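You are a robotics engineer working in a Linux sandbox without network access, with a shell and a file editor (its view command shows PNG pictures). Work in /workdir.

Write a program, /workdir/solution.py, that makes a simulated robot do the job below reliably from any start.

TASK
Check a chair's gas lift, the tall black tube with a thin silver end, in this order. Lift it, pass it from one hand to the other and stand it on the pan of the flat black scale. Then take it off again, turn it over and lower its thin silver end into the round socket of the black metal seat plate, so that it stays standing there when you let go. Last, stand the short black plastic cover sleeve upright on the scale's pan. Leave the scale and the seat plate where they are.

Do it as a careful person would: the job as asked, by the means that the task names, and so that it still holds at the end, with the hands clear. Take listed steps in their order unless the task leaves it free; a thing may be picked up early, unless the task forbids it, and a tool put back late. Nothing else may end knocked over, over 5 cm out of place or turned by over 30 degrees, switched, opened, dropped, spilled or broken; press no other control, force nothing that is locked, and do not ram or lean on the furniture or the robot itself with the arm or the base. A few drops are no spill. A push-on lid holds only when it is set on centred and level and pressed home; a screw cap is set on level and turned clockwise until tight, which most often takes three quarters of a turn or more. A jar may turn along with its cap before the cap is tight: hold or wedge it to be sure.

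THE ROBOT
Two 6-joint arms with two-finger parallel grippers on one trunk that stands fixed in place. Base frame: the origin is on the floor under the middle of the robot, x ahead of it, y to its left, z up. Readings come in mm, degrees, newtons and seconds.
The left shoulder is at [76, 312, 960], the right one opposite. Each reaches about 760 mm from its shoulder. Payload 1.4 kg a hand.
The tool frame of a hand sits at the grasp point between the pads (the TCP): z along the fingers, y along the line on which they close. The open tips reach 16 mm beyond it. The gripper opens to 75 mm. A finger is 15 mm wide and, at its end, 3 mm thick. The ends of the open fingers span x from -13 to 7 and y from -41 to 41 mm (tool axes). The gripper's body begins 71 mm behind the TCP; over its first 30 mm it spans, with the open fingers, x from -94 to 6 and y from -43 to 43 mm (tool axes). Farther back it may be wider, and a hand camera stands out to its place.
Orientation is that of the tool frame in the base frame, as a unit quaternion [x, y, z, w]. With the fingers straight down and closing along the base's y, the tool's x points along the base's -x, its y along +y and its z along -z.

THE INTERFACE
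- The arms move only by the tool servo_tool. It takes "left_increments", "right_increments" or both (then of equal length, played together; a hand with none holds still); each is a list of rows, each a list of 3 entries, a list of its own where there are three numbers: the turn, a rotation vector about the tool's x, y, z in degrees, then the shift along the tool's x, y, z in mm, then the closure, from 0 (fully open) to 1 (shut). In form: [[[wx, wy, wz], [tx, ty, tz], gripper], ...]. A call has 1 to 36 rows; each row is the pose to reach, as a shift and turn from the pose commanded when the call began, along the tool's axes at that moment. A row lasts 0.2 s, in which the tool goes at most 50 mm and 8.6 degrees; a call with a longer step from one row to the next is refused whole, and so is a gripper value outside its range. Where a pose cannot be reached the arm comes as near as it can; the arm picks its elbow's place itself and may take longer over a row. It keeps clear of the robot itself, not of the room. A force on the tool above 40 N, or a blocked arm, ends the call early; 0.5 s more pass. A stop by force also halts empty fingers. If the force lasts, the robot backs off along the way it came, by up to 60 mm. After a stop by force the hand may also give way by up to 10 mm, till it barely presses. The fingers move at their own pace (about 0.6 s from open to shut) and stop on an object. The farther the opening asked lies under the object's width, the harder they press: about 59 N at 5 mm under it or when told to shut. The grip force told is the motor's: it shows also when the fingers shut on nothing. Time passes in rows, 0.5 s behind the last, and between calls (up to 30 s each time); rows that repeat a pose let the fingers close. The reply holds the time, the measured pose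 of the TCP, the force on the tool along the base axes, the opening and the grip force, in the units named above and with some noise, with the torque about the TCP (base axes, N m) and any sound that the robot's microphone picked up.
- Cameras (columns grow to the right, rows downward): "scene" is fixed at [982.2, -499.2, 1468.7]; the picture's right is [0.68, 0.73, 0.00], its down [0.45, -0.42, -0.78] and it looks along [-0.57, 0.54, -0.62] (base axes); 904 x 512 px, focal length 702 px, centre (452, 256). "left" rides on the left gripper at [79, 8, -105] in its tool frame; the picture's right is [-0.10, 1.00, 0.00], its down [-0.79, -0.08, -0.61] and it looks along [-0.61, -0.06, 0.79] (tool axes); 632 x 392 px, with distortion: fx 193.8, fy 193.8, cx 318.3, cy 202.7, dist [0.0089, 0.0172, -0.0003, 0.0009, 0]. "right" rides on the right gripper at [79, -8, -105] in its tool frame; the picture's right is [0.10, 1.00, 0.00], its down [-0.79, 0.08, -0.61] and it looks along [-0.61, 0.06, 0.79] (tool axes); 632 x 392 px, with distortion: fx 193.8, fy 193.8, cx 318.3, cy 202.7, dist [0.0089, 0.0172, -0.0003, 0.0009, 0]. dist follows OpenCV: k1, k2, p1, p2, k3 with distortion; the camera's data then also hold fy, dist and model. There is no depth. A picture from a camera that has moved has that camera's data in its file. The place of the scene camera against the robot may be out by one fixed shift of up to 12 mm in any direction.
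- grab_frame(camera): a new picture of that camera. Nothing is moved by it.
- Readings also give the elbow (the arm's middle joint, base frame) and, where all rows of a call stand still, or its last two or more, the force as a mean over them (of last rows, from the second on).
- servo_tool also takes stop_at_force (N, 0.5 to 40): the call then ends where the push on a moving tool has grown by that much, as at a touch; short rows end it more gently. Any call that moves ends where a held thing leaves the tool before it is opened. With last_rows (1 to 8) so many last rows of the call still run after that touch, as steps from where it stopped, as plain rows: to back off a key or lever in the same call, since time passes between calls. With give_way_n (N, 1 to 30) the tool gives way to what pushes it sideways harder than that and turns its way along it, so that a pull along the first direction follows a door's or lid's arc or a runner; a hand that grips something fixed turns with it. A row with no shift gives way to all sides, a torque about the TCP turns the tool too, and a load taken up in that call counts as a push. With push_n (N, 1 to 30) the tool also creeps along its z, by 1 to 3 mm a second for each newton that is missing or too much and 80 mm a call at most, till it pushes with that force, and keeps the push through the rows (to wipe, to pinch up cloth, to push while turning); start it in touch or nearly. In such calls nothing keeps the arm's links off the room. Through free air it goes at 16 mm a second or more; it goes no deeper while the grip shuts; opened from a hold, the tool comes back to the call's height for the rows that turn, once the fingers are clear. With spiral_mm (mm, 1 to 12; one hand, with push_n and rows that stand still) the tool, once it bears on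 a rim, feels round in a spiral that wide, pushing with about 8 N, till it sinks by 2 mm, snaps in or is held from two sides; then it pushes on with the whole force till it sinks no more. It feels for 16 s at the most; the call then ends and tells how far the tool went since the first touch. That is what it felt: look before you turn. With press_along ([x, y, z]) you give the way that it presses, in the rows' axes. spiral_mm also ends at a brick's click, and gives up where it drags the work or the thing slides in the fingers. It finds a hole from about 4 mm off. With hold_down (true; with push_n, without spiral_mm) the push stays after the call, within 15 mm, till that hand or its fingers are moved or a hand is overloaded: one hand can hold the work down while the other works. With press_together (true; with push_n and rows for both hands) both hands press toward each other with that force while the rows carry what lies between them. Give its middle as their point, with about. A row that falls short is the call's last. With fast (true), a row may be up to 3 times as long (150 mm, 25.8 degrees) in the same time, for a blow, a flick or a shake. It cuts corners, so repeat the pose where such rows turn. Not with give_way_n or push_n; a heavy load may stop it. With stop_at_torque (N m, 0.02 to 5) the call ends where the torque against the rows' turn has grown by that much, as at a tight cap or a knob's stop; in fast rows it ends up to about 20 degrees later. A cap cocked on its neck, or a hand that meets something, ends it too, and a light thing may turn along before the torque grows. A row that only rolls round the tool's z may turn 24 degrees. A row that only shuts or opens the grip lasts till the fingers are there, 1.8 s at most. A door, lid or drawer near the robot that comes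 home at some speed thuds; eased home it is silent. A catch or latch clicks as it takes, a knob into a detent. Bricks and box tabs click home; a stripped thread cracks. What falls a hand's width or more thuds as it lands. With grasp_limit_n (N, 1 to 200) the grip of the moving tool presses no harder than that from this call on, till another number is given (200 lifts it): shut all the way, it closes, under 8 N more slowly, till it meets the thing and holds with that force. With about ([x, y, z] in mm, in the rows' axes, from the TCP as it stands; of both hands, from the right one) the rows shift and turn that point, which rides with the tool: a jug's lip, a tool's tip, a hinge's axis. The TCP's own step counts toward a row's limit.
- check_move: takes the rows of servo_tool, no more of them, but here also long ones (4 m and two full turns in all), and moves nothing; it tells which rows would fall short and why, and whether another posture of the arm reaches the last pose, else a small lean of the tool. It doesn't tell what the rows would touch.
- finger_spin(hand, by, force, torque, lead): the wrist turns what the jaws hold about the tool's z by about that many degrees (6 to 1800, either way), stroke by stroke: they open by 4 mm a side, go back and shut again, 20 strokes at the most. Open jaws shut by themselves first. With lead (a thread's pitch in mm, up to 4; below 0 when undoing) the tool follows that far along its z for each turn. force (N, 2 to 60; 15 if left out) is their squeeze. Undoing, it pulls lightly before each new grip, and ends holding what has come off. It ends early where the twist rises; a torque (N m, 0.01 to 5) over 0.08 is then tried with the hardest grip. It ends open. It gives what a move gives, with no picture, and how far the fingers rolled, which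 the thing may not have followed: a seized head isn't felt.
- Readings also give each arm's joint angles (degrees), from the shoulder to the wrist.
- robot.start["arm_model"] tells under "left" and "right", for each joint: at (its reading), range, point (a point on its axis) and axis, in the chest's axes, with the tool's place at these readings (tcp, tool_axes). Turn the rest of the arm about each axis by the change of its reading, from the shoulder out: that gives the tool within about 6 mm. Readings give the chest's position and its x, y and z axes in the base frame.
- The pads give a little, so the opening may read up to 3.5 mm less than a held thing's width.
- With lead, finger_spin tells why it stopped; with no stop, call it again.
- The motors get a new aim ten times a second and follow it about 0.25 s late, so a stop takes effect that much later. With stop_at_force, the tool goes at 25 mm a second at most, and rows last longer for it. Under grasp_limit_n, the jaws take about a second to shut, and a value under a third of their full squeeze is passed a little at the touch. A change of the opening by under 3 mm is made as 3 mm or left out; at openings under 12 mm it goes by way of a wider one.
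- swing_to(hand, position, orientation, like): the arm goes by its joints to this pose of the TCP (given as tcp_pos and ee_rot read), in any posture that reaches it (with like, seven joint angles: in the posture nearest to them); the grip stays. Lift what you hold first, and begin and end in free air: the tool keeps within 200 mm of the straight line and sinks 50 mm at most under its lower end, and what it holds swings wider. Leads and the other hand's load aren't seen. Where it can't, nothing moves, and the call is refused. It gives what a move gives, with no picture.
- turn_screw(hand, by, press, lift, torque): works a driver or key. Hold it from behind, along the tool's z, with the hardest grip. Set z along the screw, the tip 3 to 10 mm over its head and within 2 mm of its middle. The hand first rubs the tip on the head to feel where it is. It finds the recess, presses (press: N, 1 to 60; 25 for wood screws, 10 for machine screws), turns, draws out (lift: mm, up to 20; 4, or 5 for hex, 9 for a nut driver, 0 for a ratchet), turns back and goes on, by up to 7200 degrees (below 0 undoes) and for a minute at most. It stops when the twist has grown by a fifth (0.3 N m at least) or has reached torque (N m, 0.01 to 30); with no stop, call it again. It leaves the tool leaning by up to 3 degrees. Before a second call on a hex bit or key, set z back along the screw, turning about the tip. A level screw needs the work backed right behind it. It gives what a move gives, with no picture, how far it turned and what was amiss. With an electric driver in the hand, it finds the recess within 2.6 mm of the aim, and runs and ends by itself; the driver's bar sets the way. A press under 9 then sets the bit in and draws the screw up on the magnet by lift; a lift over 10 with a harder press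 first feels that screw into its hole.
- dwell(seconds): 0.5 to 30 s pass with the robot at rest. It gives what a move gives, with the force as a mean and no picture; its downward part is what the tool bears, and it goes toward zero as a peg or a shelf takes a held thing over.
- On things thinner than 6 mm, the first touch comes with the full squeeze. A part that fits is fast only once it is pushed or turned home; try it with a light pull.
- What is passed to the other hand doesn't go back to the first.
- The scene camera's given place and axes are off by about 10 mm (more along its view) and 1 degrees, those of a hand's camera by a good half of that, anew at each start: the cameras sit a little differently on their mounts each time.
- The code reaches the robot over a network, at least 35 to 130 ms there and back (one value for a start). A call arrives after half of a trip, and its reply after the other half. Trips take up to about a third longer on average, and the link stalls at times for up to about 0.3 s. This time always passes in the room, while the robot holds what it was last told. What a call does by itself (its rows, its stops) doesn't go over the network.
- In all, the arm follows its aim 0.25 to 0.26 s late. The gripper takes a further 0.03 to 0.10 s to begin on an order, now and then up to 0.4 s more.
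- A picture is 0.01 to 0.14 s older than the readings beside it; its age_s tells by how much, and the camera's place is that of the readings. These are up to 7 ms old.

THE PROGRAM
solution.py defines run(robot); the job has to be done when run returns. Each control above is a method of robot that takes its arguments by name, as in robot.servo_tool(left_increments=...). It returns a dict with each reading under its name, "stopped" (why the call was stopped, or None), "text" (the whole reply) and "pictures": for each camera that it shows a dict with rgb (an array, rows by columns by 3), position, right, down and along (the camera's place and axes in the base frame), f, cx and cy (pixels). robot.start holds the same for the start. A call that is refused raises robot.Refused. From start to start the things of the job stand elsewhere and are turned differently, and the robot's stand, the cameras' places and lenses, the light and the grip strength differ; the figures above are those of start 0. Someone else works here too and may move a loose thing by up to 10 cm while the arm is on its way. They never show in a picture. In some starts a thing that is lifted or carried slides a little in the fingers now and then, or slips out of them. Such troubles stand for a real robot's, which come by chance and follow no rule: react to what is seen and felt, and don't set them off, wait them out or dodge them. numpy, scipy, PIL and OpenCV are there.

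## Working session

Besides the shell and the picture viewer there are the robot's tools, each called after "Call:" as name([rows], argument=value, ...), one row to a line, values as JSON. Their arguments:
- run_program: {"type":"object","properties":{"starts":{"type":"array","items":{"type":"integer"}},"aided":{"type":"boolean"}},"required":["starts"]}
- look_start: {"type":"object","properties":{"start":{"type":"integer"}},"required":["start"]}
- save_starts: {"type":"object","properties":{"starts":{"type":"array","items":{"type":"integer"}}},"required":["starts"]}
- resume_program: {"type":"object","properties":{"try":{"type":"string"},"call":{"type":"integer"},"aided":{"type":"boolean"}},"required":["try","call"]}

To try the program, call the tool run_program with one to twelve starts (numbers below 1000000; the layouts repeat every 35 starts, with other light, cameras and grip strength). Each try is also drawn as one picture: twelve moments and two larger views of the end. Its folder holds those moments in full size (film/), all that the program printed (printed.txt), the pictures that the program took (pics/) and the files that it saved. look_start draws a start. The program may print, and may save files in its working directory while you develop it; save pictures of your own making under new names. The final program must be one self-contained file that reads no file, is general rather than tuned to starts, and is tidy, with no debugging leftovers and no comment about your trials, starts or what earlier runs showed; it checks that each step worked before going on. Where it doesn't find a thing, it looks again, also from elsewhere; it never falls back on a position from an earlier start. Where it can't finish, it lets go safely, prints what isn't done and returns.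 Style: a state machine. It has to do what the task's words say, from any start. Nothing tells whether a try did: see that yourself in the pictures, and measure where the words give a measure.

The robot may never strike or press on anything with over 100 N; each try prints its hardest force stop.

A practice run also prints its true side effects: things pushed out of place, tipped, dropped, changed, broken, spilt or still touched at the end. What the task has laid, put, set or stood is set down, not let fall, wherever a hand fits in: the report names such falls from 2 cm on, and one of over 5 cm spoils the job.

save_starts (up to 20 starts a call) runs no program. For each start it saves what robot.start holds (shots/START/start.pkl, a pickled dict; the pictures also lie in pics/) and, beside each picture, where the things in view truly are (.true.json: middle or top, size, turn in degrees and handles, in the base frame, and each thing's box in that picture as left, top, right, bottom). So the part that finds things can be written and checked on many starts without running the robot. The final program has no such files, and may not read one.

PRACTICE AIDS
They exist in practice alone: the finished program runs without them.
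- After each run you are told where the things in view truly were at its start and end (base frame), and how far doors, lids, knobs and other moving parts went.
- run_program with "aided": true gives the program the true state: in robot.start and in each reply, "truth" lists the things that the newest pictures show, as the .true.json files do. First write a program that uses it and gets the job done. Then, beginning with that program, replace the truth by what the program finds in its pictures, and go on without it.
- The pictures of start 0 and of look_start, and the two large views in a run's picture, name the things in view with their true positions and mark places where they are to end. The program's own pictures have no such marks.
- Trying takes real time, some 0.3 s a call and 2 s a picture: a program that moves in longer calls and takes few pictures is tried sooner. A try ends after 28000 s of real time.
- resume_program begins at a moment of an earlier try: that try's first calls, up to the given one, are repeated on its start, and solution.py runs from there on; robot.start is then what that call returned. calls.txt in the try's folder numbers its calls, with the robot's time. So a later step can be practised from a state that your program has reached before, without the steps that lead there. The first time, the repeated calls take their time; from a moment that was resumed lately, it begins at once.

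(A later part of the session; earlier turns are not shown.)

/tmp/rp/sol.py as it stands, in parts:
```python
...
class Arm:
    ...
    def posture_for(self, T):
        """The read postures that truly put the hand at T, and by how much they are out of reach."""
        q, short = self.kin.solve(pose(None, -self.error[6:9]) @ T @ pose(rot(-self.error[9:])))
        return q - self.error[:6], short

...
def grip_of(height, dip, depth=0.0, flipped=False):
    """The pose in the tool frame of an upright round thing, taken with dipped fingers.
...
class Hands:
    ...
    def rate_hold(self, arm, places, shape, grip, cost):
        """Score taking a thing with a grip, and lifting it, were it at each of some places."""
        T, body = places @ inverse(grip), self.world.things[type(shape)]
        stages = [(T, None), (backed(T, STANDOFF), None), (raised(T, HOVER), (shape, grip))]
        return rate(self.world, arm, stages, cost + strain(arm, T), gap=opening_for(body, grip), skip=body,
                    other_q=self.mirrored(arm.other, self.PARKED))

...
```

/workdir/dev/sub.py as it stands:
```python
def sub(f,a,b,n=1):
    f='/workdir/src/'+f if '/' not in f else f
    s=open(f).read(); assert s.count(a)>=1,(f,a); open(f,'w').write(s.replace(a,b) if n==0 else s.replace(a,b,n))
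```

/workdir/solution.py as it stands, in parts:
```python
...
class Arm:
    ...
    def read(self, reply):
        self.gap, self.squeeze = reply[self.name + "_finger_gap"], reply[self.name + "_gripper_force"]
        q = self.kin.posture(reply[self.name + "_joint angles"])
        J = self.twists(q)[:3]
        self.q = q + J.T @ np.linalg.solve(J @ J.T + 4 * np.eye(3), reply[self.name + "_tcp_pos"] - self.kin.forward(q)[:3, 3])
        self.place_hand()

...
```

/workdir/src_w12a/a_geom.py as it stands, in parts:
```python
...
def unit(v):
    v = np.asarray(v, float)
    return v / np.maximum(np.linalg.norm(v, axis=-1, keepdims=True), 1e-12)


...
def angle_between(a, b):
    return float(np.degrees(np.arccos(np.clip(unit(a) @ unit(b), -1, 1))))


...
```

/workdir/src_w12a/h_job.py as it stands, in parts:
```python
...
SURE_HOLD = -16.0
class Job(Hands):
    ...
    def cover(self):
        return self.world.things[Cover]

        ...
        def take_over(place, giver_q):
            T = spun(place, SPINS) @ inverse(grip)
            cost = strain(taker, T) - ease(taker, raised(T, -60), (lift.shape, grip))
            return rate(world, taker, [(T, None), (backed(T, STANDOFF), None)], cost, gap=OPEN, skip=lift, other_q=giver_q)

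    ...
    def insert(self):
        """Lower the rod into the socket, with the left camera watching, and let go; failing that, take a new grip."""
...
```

```bash
cd /workdir && cat src/h_job.py
```

```text
# ---------------------------------------------------------------- the job

# Grips, each with a cost. ROD_UP and ROD_DOWN take the tube so that the hand is at ease with that end up or down.
BY_THE_ROD = [(grip_of(235, dip, 6), cost) for dip, cost in ((40, 0), (28, 4), (52, 4))]
ROD_UP = [(grip_of(128, dip, depth), (dip - 18) / 3 - (depth + 2) / 2) for dip in (18, 30) for depth in (-2, -9)]
ROD_DOWN = [(grip_of(112, dip, depth, True), abs(dip - 18) / 4 - (depth + 2) / 2) for dip in (18, 11, 27) for depth in (-2, -9)]
ROUND_THE_COVER = [(grip_of(height, dip, depth), (45 - dip) / 10 + (3 - depth) / 4 + max(-14 - depth, 0) ** 2 / 12)
                   for height, dip in ((34, 45), (40, 34), (51, 26), (60, 21), (64.5, 18.5))
                   for depth in (3, -4, -10, -15, -19, -23, -26, -28)]
FALLEN_COVER = [(grip_of(height, dip, depth, flipped), 9 - dip / 12 - depth / 4)
                for height in (18, 46) for flipped in (False, True)
                for dip, depth in ((0, -2), (0, -12), (-20, -6), (-40, -2), (-40, -12), (-55, -8), (-64, -15))]
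FALLEN_LIFT = [(grip_of(Lift.BALANCE, dip, depth, flipped), abs(dip) / 15 - depth / 2)
               for dip in (0, 25, -25, 45, -45, 60) for depth in (-2, -10) for flipped in (False, True)]
BY_AN_END = [(grip_of(height, dip, -11, flipped), abs(dip) / 15) for height in (230, 265, 35)
             for dip in (0, 25, -25, 50, -50) for flipped in (False, True)]
SURE_HOLD = -16.0


class Job(Hands):
    """A state machine: each state is a method that gives the next one.

    Most of them return to decide, which goes by how things stand, so the work is taken up again
    at the right step after any trouble."""

    AGAINST_THE_ROOM = ([0, -10, -20, 15, 0, 0], [40, -10, -15, 25, 0, 0], [20, -5, -10, 40, 0, 0])
    OVER_THE_TABLE = ([-12, 8, -10, 85, 0, 0], [24, 12, -12, 85, 0, 0], [0, 30, -38, 85, 0, 0], [55, 0, -10, 85, 0, 0])
    MOST_STEPS, MOST_TROUBLES, MOST_FETCHES, INSERTIONS_PER_GRIP = 120, 18, 8, 4

    def __init__(self, robot):
        super().__init__(robot)
        self.mishaps = (Trouble, robot.Refused, ArithmeticError, LookupError, ValueError)
        self.passed = self.weighed = self.seated = self.covered = False
        self.fetches = self.insertions = 0

    @property
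    def lift(self):
        return self.world.things[Lift]

    @property
    def cover(self):
        return self.world.things[Cover]

    @property
    def holder(self):
        return next((arm for arm in self.arms if arm.load is not None), None)

    def run(self):
        state, troubles = self.survey, 0
        for _ in range(self.MOST_STEPS):
            try:
                state = state()
            except self.mishaps as trouble:
                print(f"Trouble in {state.__name__}: {trouble}")
                state, troubles = self.recover, troubles + 1
            if state is None:
                return print("The gas lift is weighed and stands in the socket; the cover sleeve stands on the scale.")
            if troubles > self.MOST_TROUBLES:
                break
        self.give_up()

    def decide(self):
        world, arm = self.world, self.holder
        if world.missing():
            return self.search
        if not world.bare.any():
            return self.chart
        self.seated = self.weighed and world.in_socket()
        self.covered = self.covered and self.seated and world.on_pan(self.cover)
        if arm is None:
            return self.inspect if self.covered else self.take_cover if self.seated else self.take_lift
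        if arm.load is self.cover:
            return self.stand_cover
        rod_down, height = arm.load.local()[0, 2] > 0, height_of(arm.load.local())
        if rod_down:
            return self.fetch_cover if self.weighed else self.lay_down
        if not self.passed:
            return self.pass_over if arm is self.left and height > Lift.TUBE else self.stand_aside
        return self.lay_down if self.weighed and abs(height - Lift.BALANCE) < 35 else self.weigh

    # -- finding things

    def survey(self):
        """Calibrate the cameras and find the things in the scene camera's picture."""
        world = self.world
        world.register_scene()
        for shape in world.missing():
            fit, T = world.find(shape, world.views["scene"])
            if fit > PLAIN:
                world.rest(shape, T, 6)
        self.look()
        for arm in self.arms:
            pictures, postures = [self.robot.start["pictures"][arm.name]], list(self.AGAINST_THE_ROOM)
            while world.calibrate_mount(arm, pictures) < 0.88 and postures:
                self.go(arm, self.mirrored(arm, postures.pop()))
                pictures.append(self.robot.grab_frame(camera=arm.name)["pictures"][arm.name])
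        self.look(*self.arms)
        return self.decide

    def search(self):
        """Look for what is missing, or has been knocked away, with all cameras from here and then from elsewhere."""
        world = self.world
        if Cover in world.things and world.denials(self.cover, world.views.values()):
            world.forget(self.cover)
        guesses = {shape: [] for shape in world.missing()}
        for arm, q in [(None, None)] + [(arm, q) for q in self.OVER_THE_TABLE for arm in self.arms]:
            if arm is not None and arm.load is None:
                self.park(arm.other)
                self.go(arm, self.mirrored(arm, q))
            self.look(*self.arms)
            for shape in world.missing():
                guesses[shape] += [guess for view in world.views.values() if (guess := world.seek(shape, view))[0] > LIKELY]
                if any(fit > PLAIN for fit, _ in guesses[shape]):
                    world.adopt(shape, guesses[shape])
            if not world.missing():
                break
        for shape in world.missing():
            if not guesses[shape]:
                raise Trouble(f"the {shape.name} isn't to be found")
            world.adopt(shape, guesses[shape])
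        self.look(*self.arms)
        return self.decide

    def chart(self):
        """Map the bare table, where the lift can be laid down for a new grip."""
        self.world.remember_scene()
        for q in self.OVER_THE_TABLE[:2]:
            for view in self.world.views.values():
                self.world.map_table(view)
            self.go(self.right, self.mirrored(self.right, q))
            self.look(self.right)
        self.world.map_table(self.world.views["right"])
        return self.decide

    # -- the gas lift

    def grips_for_the_socket(self):
        """ROD_DOWN, with the costs raised by how hard each grip makes it to reach the socket."""
        seat = spun(self.world.seat(), SPINS)
        return [(grip, cost + ENOUGH - ease(self.right, seat @ inverse(grip), (self.lift.shape, grip)).max())
                for grip, cost in ROD_DOWN]

    def take_lift(self):
        left, right, stands = self.left, self.right, upright(self.lift.world())
        kinds = [ROD_UP, ROD_DOWN] + [FALLEN_LIFT] * (not stands)
        if self.passed:
            ways = [(right, self.grips_for_the_socket())] * (self.weighed and not stands)
            ways += [(arm, grips) for arm in (right, left) for grips in kinds]
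        else:
            ways = [(left, BY_THE_ROD)] * stands + [(arm, grips) for grips in kinds for arm in (left, right)]
        for arm, grips in ways:
            _, grip, spin = self.hold_for(arm, self.lift, grips)
            if grip is not None:
                if arm is left:
                    self.passed = self.weighed = False
                self.take(arm, self.lift, grip, spin)
                return self.decide
        return self.drag_lift

    def drag_lift(self):
        """The lift has rolled where it can't be lifted, so pinch one of its ends and drag it to a better place."""
        world, lift = self.world, self.lift
        holds = [(arm, *self.hold_for(arm, lift, BY_AN_END)) for arm in self.arms]
        arm, _, grip, spin = max(holds, key=lambda hold: hold[1])
        if grip is None or upright(lift.world()):
            if not world.confirms(lift, share=0.75):
                world.forget(lift)
            raise Trouble("no hand reaches the gas lift")
        end = self.drag_goal(arm, spun(lift.world(), spin), grip)
        self.park(arm.other)
        self.close_on(arm, lift, grip, spin)
        play({arm: arm.shift_load(0.4)})
        arm.line(end @ inverse(grip), 8.0, free=False)
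        play({arm: arm.shift_load(0.0)})
        self.let_go(arm, end, 15)
        return self.decide

    def drag_goal(self, arm, start, grip):
        """A pose to which the lying lift can be dragged without pushing anything, and where it is easy to take."""
        world, shape, heights = self.world, self.lift.shape, np.linspace(15, Lift.LENGTH - 15, 6)
        pinch = apply(start, height_of(grip) * UP)
        ways = turn_about(2, np.arange(-120, 121, 15)) @ unit((arm.kin.foot - pinch) * [1, 1, 0])
        moves = [(mm * way, turn) for mm in range(50, 260, 40) for way in ways for turn in range(-75, 76, 25)]
        sweep = np.array([[shifted(turned(start, rot(share * turn * UP), pinch), share * shift) for shift, turn in moves]
                          for share in (0.2, 0.45, 0.7, 1)])
        points = along(sweep, heights)
        beside = world.off_flats(points.reshape(-1, 3)).reshape(points.shape[:-1])
        clear = (beside > np.minimum(world.off_flats(along(start, heights)) - 2, 32)).all((0, 2))
        easy = np.max([ease(hand, spun(sweep[-1], spin) @ inverse(grips[0][0])) for hand in self.arms
                       for grips in (ROD_UP, ROD_DOWN) for spin in spins_for(start)[:3]], axis=0)
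        cost = np.maximum(70 - world.elbow_room(points[-1]).min(-1), 0) / 5 - np.minimum(easy, 10) / 2
        cost += [np.linalg.norm(shift) / 40 + abs(turn) / 25 for shift, turn in moves]
        T = sweep @ inverse(grip)
        stages = [(stage, (shape, grip)) for stage in T] + [(backed(T[-1], STANDOFF), None)]
        score = rate(world, arm, stages, np.where(clear, cost, np.inf), gap=opening_for(self.lift, grip), skip=self.lift,
                     other_q=self.mirrored(arm.other, self.PARKED))
        if not np.isfinite(score).any():
            raise Trouble("there is no room to drag the gas lift")
        return sweep[-1, score.argmax()]

    def pan_places(self, shape, spins):
        """Places on the pan, and a cost that grows toward its edge."""
        spots = grid_of(*[np.linspace(-1, 1, 9) * (half - shape.RADIUS - 8) for half in Scale.PAN_SIZE / 2], [0])
        places = [spun(pose(None, apply(self.world.things[Scale].world(), Scale.PAN + spot)), spins) for spot in spots]
        return np.concatenate(places), np.repeat(np.linalg.norm(spots, axis=1) / 5, len(spins))

    def pass_over(self):
        """The left hand holds the lift by its rod low over or near the scale, and the right one takes the tube."""
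        world, giver, taker, lift, grip = self.world, self.left, self.right, self.lift, ROD_UP[0][0]

        def take_over(place, giver_q):
            T = spun(place, SPINS) @ inverse(grip)
            cost = strain(taker, T) - ease(taker, raised(T, -60), (lift.shape, grip))
            return rate(world, taker, [(T, None), (backed(T, STANDOFF), None)], cost, gap=OPEN, skip=lift, other_q=giver_q)

        self.park(taker)
        places, cost = self.pan_places(lift.shape, SPINS[::2])
        score = rate(world, taker, [(places @ inverse(grip), (lift.shape, grip))], cost, skip=lift, other_q=self.PARKED)
        spot, options = places[score.argmax(), :3, 3], []
        for rise, nearer in ((65, 0), (105, 0), (65, 50), (85, 110)):
            place = pose(None, spot + rise * UP + nearer * unit((giver.kin.foot - spot) * [1, 1, 0]))
            T = spun(place, SPINS[::3]) @ inverse(lift.local())
            cost = strain(giver, T) + rise / 10 + nearer / 12
            given = rate(world, giver, [(T, giver.carried()), (backed(T, STANDOFF), None)], cost)
            options += [(easy + take_over(place, q).max(), q) for easy, q in zip(given, giver.posture_for(T)[0]) if easy > -np.inf]
        best, q = max(options, key=lambda option: option[0], default=(-np.inf, None))
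        if best == -np.inf:
            raise Trouble("the hands find no place to meet")
        self.go(giver, q)
        self.sight(lift, giver)
        self.close_on(taker, lift, grip, SPINS[take_over(lift.world(), giver.q).argmax()])
        giver.load = None
        play({giver: giver.shift_load(0.0), taker: taker.shift_load(1.0)})
        giver.grip(0.0)
        self.passed = True
        giver.line(backed(giver.hand.world(), STANDOFF))
        self.sight(lift, taker, giver)
        return self.decide

    def weigh(self):
        self.park(self.left)
        try:
            lift = self.put(self.right, self.place_for(self.right, *self.pan_places(self.lift.shape, SPINS)))
        except NoPlace:
            return self.lay_down
        self.right.wait(8)
        self.weighed = self.weighed or self.world.on_pan(lift)
        return self.decide

    def free_place(self, arm, stand, taker, grip):
        """A place on the bare table for what an arm holds, where an arm can take it with another grip."""
        world, shape = self.world, arm.load.shape
        spots = world.cells[world.elbow_room(world.cells) > 30][::7 if stand else 2]
        places = np.tile(spun(np.eye(4), SPINS[::3]) if stand else lying(shape, np.arange(0, 360, 7.5)), (len(spots), 1, 1, 1))
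        places[..., :3, 3] += spots[:, None]
        room = world.elbow_room(along(places, shape.BALANCE * np.array([0.1, 0.6, 1.1, 1.55, 2.35])))
        bulk_room = room[..., :4].min(-1)
        cost = np.maximum(100 - bulk_room, 0) / 8 + np.maximum(40 - room[..., 4], 0) / 15
        cost -= 2.0 * world.views["scene"].frames(places[..., :3, 3])
        if stand:
            cost = cost - ease(taker, places @ inverse(grip), (shape, grip)).max(1, keepdims=True)
            return self.place_for(arm, places.reshape(-1, 4, 4), cost.ravel())
        places, cost, held = places[bulk_room > 30], cost[bulk_room > 30], arm.load.local()
        tipped = spun(perched(shape, places, laying_slope(arm)), -np.degrees(np.arctan2(held[2, 1], held[2, 0])))
        laid = np.max([ease(arm, spun(tipped, lean) @ inverse(held), arm.carried()) for lean in LEANS[:3]], axis=0)
        taken = np.max([self.rate_hold(taker, spun(places, lean), shape, grip, cost - laid + abs(lean) / 3)
                        for lean in LEANS[:3]], axis=0)
        keep, cost = np.argsort(-taken)[:1500], laid - taken
        return self.place_for(arm, np.concatenate([spun(tipped[keep], lean) for lean in LEANS]),
                              np.concatenate([cost[keep] + abs(lean) / 3 for lean in LEANS]))

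    def stand_aside(self):
        """Stand the lift where the left hand can take it by the rod."""
        try:
            self.put(self.holder, self.free_place(self.holder, True, self.left, BY_THE_ROD[0][0]))
        except NoPlace:
            return self.lay_down
        return self.decide

    def lay_down(self):
        """Lay the lift on the table, to take it the other way round."""
        grip = min(self.grips_for_the_socket() if self.weighed else ROD_UP, key=lambda g: g[1])[0]
        self.put(self.holder, self.free_place(self.holder, False, self.holder, grip))
        return self.decide

    def insert(self):
        """Lower the rod into the socket, with the left camera watching, and let go; failing that, take a new grip."""
        arm, lift, world = self.right, self.lift, self.world
        self.insertions += 1
        T = spun(world.seat(), SPINS) @ inverse(lift.local())
        stages = [(raised(T, 75), arm.carried()), (T, None), (backed(T, STANDOFF), None)]
        score = rate(world, arm, stages, strain(arm, T), gap=OPEN, other_q=self.PARKED)
        if not np.isfinite(score).any() or self.insertions % (self.INSERTIONS_PER_GRIP + 1) == 0:
            return self.lay_down
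        spin = SPINS[score.argmax()]

        def goal(tip_height, aside=0.0):
            return shifted(spun(world.seat(tip_height), spin), aside) @ inverse(lift.local())

        points = along(world.seat(Plate.RIM_HEIGHT), np.linspace(30, Lift.LENGTH, 6))
        self.go(arm, arm.posture_for(goal(Plate.RIM_HEIGHT + HOVER))[0])
        self.watch(self.left, points, arm.posture_for(goal(Plate.RIM_HEIGHT))[0])
        self.sight(lift, *self.arms[::-1])
        self.find_socket(goal)
        for _ in range(3):
            arm.line(goal(Plate.FLOOR_HEIGHT - 3), 7.0, free=False)
            play({arm: arm.shift_load(0.0)})
            arm.tremble()
            self.look(*self.arms)
            if np.linalg.norm(world.tip() - Plate.FLOOR_HEIGHT * UP) < 5:
                self.let_go(arm, world.seat(), 1.5)
                return self.decide
            if np.linalg.norm(world.tip()[:2]) > 15:
                break
        raise Trouble("the rod doesn't go home in the socket")

    def find_socket(self, goal, pecks=32):
        """Aim the rod's tip by sight and dip it; where it meets the rim, try again a little to the side.

        A tip that is pressed on the rim slides away from the shoulder, so the aim is a little short."""
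        arm, world = self.right, self.world
        inward = unit((arm.kin.foot - world.seat()[:3, 3]) * [1, 1, 0])

        def postures(*heights):
            return [arm.posture_for(goal(Plate.RIM_HEIGHT + height, aside))[0] for height in heights]

        for peck in range(pecks):
            aside = 0.7 * inward + 0.8 * np.sqrt(peck) * turn_about(2, 137.5 * peck)[:, 0]
            for _ in range(5):
                arm.run_up(*postures(18, 5))
                if np.linalg.norm((world.tip() - aside)[:2]) < 1.5:
                    self.look(*self.arms)
                    if np.linalg.norm((world.tip() - aside)[:2]) < 0.7:
                        break
            arm.go_on(*postures(world.tip()[2] - Plate.RIM_HEIGHT, -11))
            self.look(*self.arms)
            if world.tip()[2] < Plate.RIM_HEIGHT - 4 and np.linalg.norm(world.tip()[:2]) < 6:
                return
        raise Trouble("the rod doesn't find the socket")

    # -- the cover sleeve

    def cover_hold(self):
        """The best way to take the cover sleeve once the lift is in the socket: arm, score, grip, spin."""
        grips = ROUND_THE_COVER + FALLEN_COVER * (not upright(self.cover.world()))
        with self.world.supposing(self.lift, self.world.seat()):
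            holds = [(arm, *self.hold_for(arm, self.cover, grips)) for arm in self.arms]
        return max(holds, key=lambda hold: hold[1])

    def cover_spot(self):
        """The point on which the cover sleeve stands or lies."""
        T = self.cover.world()
        return T[:3, 3] if upright(T) else apply(T, Cover.BALANCE * UP) - Cover.RADIUS * UP

    def rake_way(self):
        """A lying sleeve goes straight only along or across its axis: the one of those ways that leads most inward."""
        ways = turn_about(2, [0, 90, 180, 270]) @ unit(self.cover.world()[:3, 2] * [1, 1, 0])
        return ways[(ways @ (self.right.kin.foot - self.cover_spot())).argmax()]

    def hook_for(self, grip):
        """The lift's pose, from the cover sleeve's spot, with the rod leaning into it or, if it lies, behind it."""
        arm, spot, stands = self.right, self.cover_spot(), upright(self.cover.world())
        outward, load = unit((spot - arm.kin.foot) * [1, 1, 0]), (self.lift.shape, grip)
        catch, slant = ((Cover.LENGTH - 20) * UP, 1 / 6) if stands else (Cover.RADIUS * UP - 66 * self.rake_way(), 1 / 2)
        leans = np.arange(0, 37, 3)
        tips = [pose(rot(lean * np.cross(outward, UP)), catch + slant * lean * outward) for lean in leans]
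        hooks = np.concatenate([spun(tip @ pose(None, Lift.LENGTH * UP) @ HEAD_DOWN, SPINS) for tip in tips])
        T = pose(None, spot) @ hooks @ inverse(grip)
        cost = np.repeat(leans / 2, len(SPINS)) + strain(arm, T)
        score = rate(self.world, arm, [(T, load), (raised(T, HOVER), load)], cost, skip=self.cover, other_q=self.PARKED)
        return hooks[score.argmax()] if np.isfinite(score).any() and self.fetches < self.MOST_FETCHES else None

    def nearer_spot(self, hook):
        """A spot on the bare table to which the cover sleeve can be drawn, and where it is easy to take."""
        world, start, stands, need = self.world, self.cover_spot(), upright(self.cover.world()), Cover.RADIUS + 8
        world.map_table(world.views["scene"])
        if stands:
            spots = world.cells[np.linalg.norm(world.cells - start, axis=1) < 220][::3]
        else:
            spots = start + np.arange(45, 100, 10)[:, None] * self.rake_way()
        spots = spots[(world.elbow_room(spots) > need * stands) & (world.off_flats((spots + start) / 2) > need)]
        if len(spots) == 0:
            return None
        shifts = np.array([pose(None, spot) for spot in spots])
        drawn = rate(world, self.right, [(shifts @ hook @ inverse(self.lift.local()), self.right.carried())],
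                     np.linalg.norm(spots - start, axis=1) / 25, skip=self.cover, other_q=self.PARKED)
        if not stands:
            return spots[np.isfinite(drawn)][-1] if np.isfinite(drawn).any() else None
        places, cost = (shifts[:, None] @ spun(np.eye(4), SPINS)).reshape(-1, 4, 4), np.repeat(-drawn, len(SPINS))
        with world.supposing(self.lift, world.seat()):
            score = np.max([self.rate_hold(arm, places, self.cover.shape, grip_of(51, 26, -4), cost) for arm in self.arms], axis=0)
        return places[score.argmax(), :3, 3] if np.isfinite(score).any() else None

    def fetch_cover(self):
        """Where the cover sleeve is too far off for a sure grip, catch it with the rod and draw it nearer."""
        arm, world, lift = self.right, self.world, self.lift
        hook = self.hook_for(lift.local()) if self.cover_hold()[1] < SURE_HOLD else None
        end = None if hook is None else self.nearer_spot(hook)
        if end is None:
            return self.insert
        self.fetches += 1

        def goal(spot, rise=0.0):
            return shifted(hook, spot + rise * UP) @ inverse(lift.local())

        start = self.cover_spot()
        self.go(arm, arm.posture_for(goal(start, HOVER + 15))[0])
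        self.watch(self.left, along(shifted(hook, start), np.linspace(130, 330, 5)), arm.posture_for(goal(start))[0])
        for rise in (HOVER - 12, 0.0):
            self.sight(lift, arm, self.left)
            arm.line(goal(self.cover_spot(), rise), 8.0, free=rise > 0)
        self.look(*self.arms)
        miss = apply(lift.world(), Lift.LENGTH * UP) - apply(shifted(hook, self.cover_spot()), Lift.LENGTH * UP)
        if miss[2] > 12 or np.linalg.norm(miss[:2]) > 30:
            raise Trouble("the rod hasn't caught the cover sleeve")
        self.park(self.left)
        arm.line(goal(end + 10 * unit(end - start)), 8.0)
        arm.line(goal(end), 6.0)
        arm.line(goal(end, HOVER + 15), 10.0)
        self.sight(world.rest(self.cover.shape, shifted(self.cover.world(), end - self.cover_spot()), 10), arm)
        return self.decide

    def take_cover(self):
        arm, _, grip, spin = self.cover_hold()
        if grip is None:
            return self.unseat
        self.take(arm, self.cover, grip, spin)
        return self.decide

    def unseat(self):
        """No hand reaches the cover sleeve, so take the lift out of the socket again to fetch it."""
        _, grip, spin = self.hold_for(self.right, self.lift, [way for way in ROD_DOWN if self.hook_for(way[0]) is not None])
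        if grip is None:
            raise Trouble("the cover sleeve is out of reach")
        self.take(self.right, self.lift, grip, spin)
        return self.decide

    def stand_cover(self):
        try:
            self.put(self.holder, self.place_for(self.holder, *self.pan_places(self.cover.shape, SPINS)))
        except NoPlace:
            return self.lay_cover_down
        self.covered = True
        return self.decide

    def lay_cover_down(self):
        """This grip can't stand the cover sleeve up, so lay it where it can be taken with a better one."""
        arm, good = self.holder, grip_of(51, 26, -4)
        for taker, grip in ((arm, good), (arm.other, good), (arm, grip_of(44, 0, -2)), (arm, grip_of(22, 0, -2, True))):
            with suppress(NoPlace):
                self.put(arm, self.free_place(arm, False, taker, grip))
                return self.decide
        raise Trouble("there is no room to lay the cover sleeve down")

    # -- the end, and trouble

    def inspect(self):
        """With the hands clear, see that both things still stand where they should."""
        for arm in self.arms:
            self.park(arm)
        self.look(*self.arms)
        for arm, body in ((self.right, self.lift), (self.left, self.cover)):
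            if not self.world.confirms(body):
                self.watch(arm, along(body.world(), np.linspace(0.3, 1.5, 4) * body.shape.BALANCE), arm.other.q)
                self.sight(body, arm)
                self.park(arm)
        return None if self.world.in_socket() and self.world.on_pan(self.cover) else self.decide

    def recover(self):
        """Let things come to rest, free the hands and see how things stand."""
        self.left.wait(5)
        for arm in self.arms:
            if arm.load is not None and not arm.holds():
                self.world.forget(arm.load)
                arm.load, arm.bearing = None, 0.0
        for arm in sorted(self.arms, key=lambda a: a.load is not None):
            if arm.load is not None:
                arm.bear_again()
            elif arm.closure:
                arm.grip(0.0)
            if self.world.missing() or clearance(self.world, arm, arm.q) < 25:
                self.draw_back(arm)
        self.look(*self.arms)
        return self.decide if self.holder is None else self.check_load

    def check_load(self):
        """See how a load is held; one that stayed standing while the fingers slid up it is let go there."""
        arm, body = self.holder, self.holder.load
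        self.look(*self.arms)
        T, foot = levelled(body.shape, body.world())
        rise = foot[2] - self.world.ground(body.shape, foot[None])[0]
        if self.world.confirms(body) and body.world()[2, 2] > 0.98 and rise < 12:
            self.set_down(arm, raised(T, -rise))
        return self.decide

    def give_up(self):
        """Set down what is held, take the hands away and tell what is left to do."""
        arm = self.holder
        if arm is not None:
            with suppress(*self.mishaps):
                grip = arm.load.local()
                self.put(arm, self.free_place(arm, arm.load.shape.LENGTH < 100, arm, grip))
        if self.holder is not None:
            with suppress(*self.mishaps):
                self.touch_down(arm, arm.load.world(), np.arange(15, 400, 15))
            self.world.forget(arm.load)
            arm.load, arm.bearing = None, 0.0
        for arm in self.arms:
            with suppress(*self.mishaps):
                arm.grip(0.0)
                self.draw_back(arm)
                self.park(arm)
        steps = {"passing the gas lift from hand to hand": self.passed, "standing it on the scale": self.weighed,
                 "standing it in the socket": self.seated, "standing the cover sleeve on the scale": self.covered}
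        print("Not done:", "; ".join(step for step, done in steps.items() if not done) or "the last check")


def run(robot):
    Job(robot).run()
```

```bash
cd /workdir && grep -n -A6 "def angle_between" src/*.py; grep -n "angle_between" dev/*.py | grep -v final_ | head; python3 - <<'E'
import sys
sys.path.insert(0,'dev')
from sub import sub
sub('h_job.py',"""            options += [(easy + take_over(place, q).max(), q) for easy, q in zip(given, giver.posture_for(T)[0]) if easy > -np.inf]
""","""            postures = giver.posture_for(T)[0]
            options += [(easy + take_over(place, q).max(), q) for easy, q in zip(given, postures) if easy > -np.inf]
""")
sub('h_job.py',"""            score = np.max([self.rate_hold(arm, places, self.cover.shape, grip_of(51, 26, -4), cost) for arm in self.arms], axis=0)
""","""            score = np.max([self.rate_hold(arm, places, self.cover.shape, COVER_GRIP, cost) for arm in self.arms], axis=0)
""")
sub('h_job.py',"""        arm, good = self.holder, grip_of(51, 26, -4)
        for taker, grip in ((arm, good), (arm.other, good), (arm, grip_of(44, 0, -2)), (arm, grip_of(22, 0, -2, True))):
""","""        arm = self.holder
        for taker, grip in ((arm, COVER_GRIP), (arm.other, COVER_GRIP), (arm, grip_of(44, 0, -2)),
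                            (arm, grip_of(22, 0, -2, True))):
""")
sub('h_job.py',"""SURE_HOLD = -16.0
""","""COVER_GRIP, SURE_HOLD = grip_of(51, 26, -4), -16.0
""")
E
```

```text
src/a_geom.py:47:def angle_between(a, b):
src/a_geom.py-48-    return float(np.degrees(np.arccos(np.clip(unit(a) @ unit(b), -1, 1))))
src/a_geom.py-49-
src/a_geom.py-50-
src/a_geom.py-51-def pose(R=None, p=None):
src/a_geom.py-52-    T = np.eye(4)
src/a_geom.py-53-    if R is not None:
dev/fake.py:39:        if d.any(): log.append(f"FETCH {d.round()} lean {angle_between(J.lift.world()[:3,2],UP):.0f}")
dev/hooks.py:22:            b=W.things[k]; T=b.world(); p=apply(T,[0,0,mid]); s+=f' | {_f(p)} t{angle_between(T[:3,2],UP):.1f}'
dev/t28.py:8:    h=J.hook_for(g); print(None if h is None else angle_between(h[:3,2],-UP),end=' ')
```

```bash
cd /workdir && python3 - <<'E'
import sys
sys.path.insert(0,'dev')
from sub import sub
d='''def angle_between(a, b):
    return float(np.degrees(np.arccos(np.clip(unit(a) @ unit(b), -1, 1))))


'''
sub('a_geom.py',d,'')
s=open('dev/hooks.py').read()
open('dev/hooks.py','w').write('\n\n'+d+s)
E
cat src/[a-h]_*.py > solution.py && python3 -m py_compile solution.py && awk 'length>130' solution.py | wc -l && cp solution.py dev/final_043.py && head -30 solution.py && timeout 500 python3 dev/fake.py 3 7 2>&1 | tail -8; cat src/[a-h]_*.py | cmp - solution.py && echo clean
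```

```text
0
import re
from contextlib import contextmanager, suppress

import cv2
import numpy as np
from scipy.spatial.transform import Rotation

UP = np.array([0.0, 0.0, 1.0])


# ---------------------------------------------------------------- geometry

def unit(v):
    v = np.asarray(v, float)
    return v / np.maximum(np.linalg.norm(v, axis=-1, keepdims=True), 1e-12)


def rot(vec):
    """Rotation matrix of a rotation vector in degrees."""
    return cv2.Rodrigues(np.radians(np.asarray(vec, float)).reshape(3, 1))[0]


def rotvec(R):
    """Rotation vector, in degrees, of a rotation matrix."""
    return np.degrees(Rotation.from_matrix(R).as_rotvec())


def turn_about(axis, angle):
    """Rotation matrices about a base axis (0, 1, 2) for an array of angles in degrees."""
    a = np.radians(np.asarray(angle, float))
3 l:235/40/6 e32 | r:128/18/-2 e40 | @414,90 e38 c0 | r:128/18/-2 e38 | @479,-436 e22 | r:112/-18/-2 e25 | @397,-220 e18 | l:34/45/3 e26 | @414,90 e41 c0 13s
7 l:235/40/6 e43 | r:128/18/-2 e34 | @458,-101 e29 c0 | r:128/18/-2 e29 | @330,-240 e39 | r:112/-18/-2 e37 | @507,-414 e36 | r:51/26/-15 e10 | @458,-101 e24 c0 17s
clean
```

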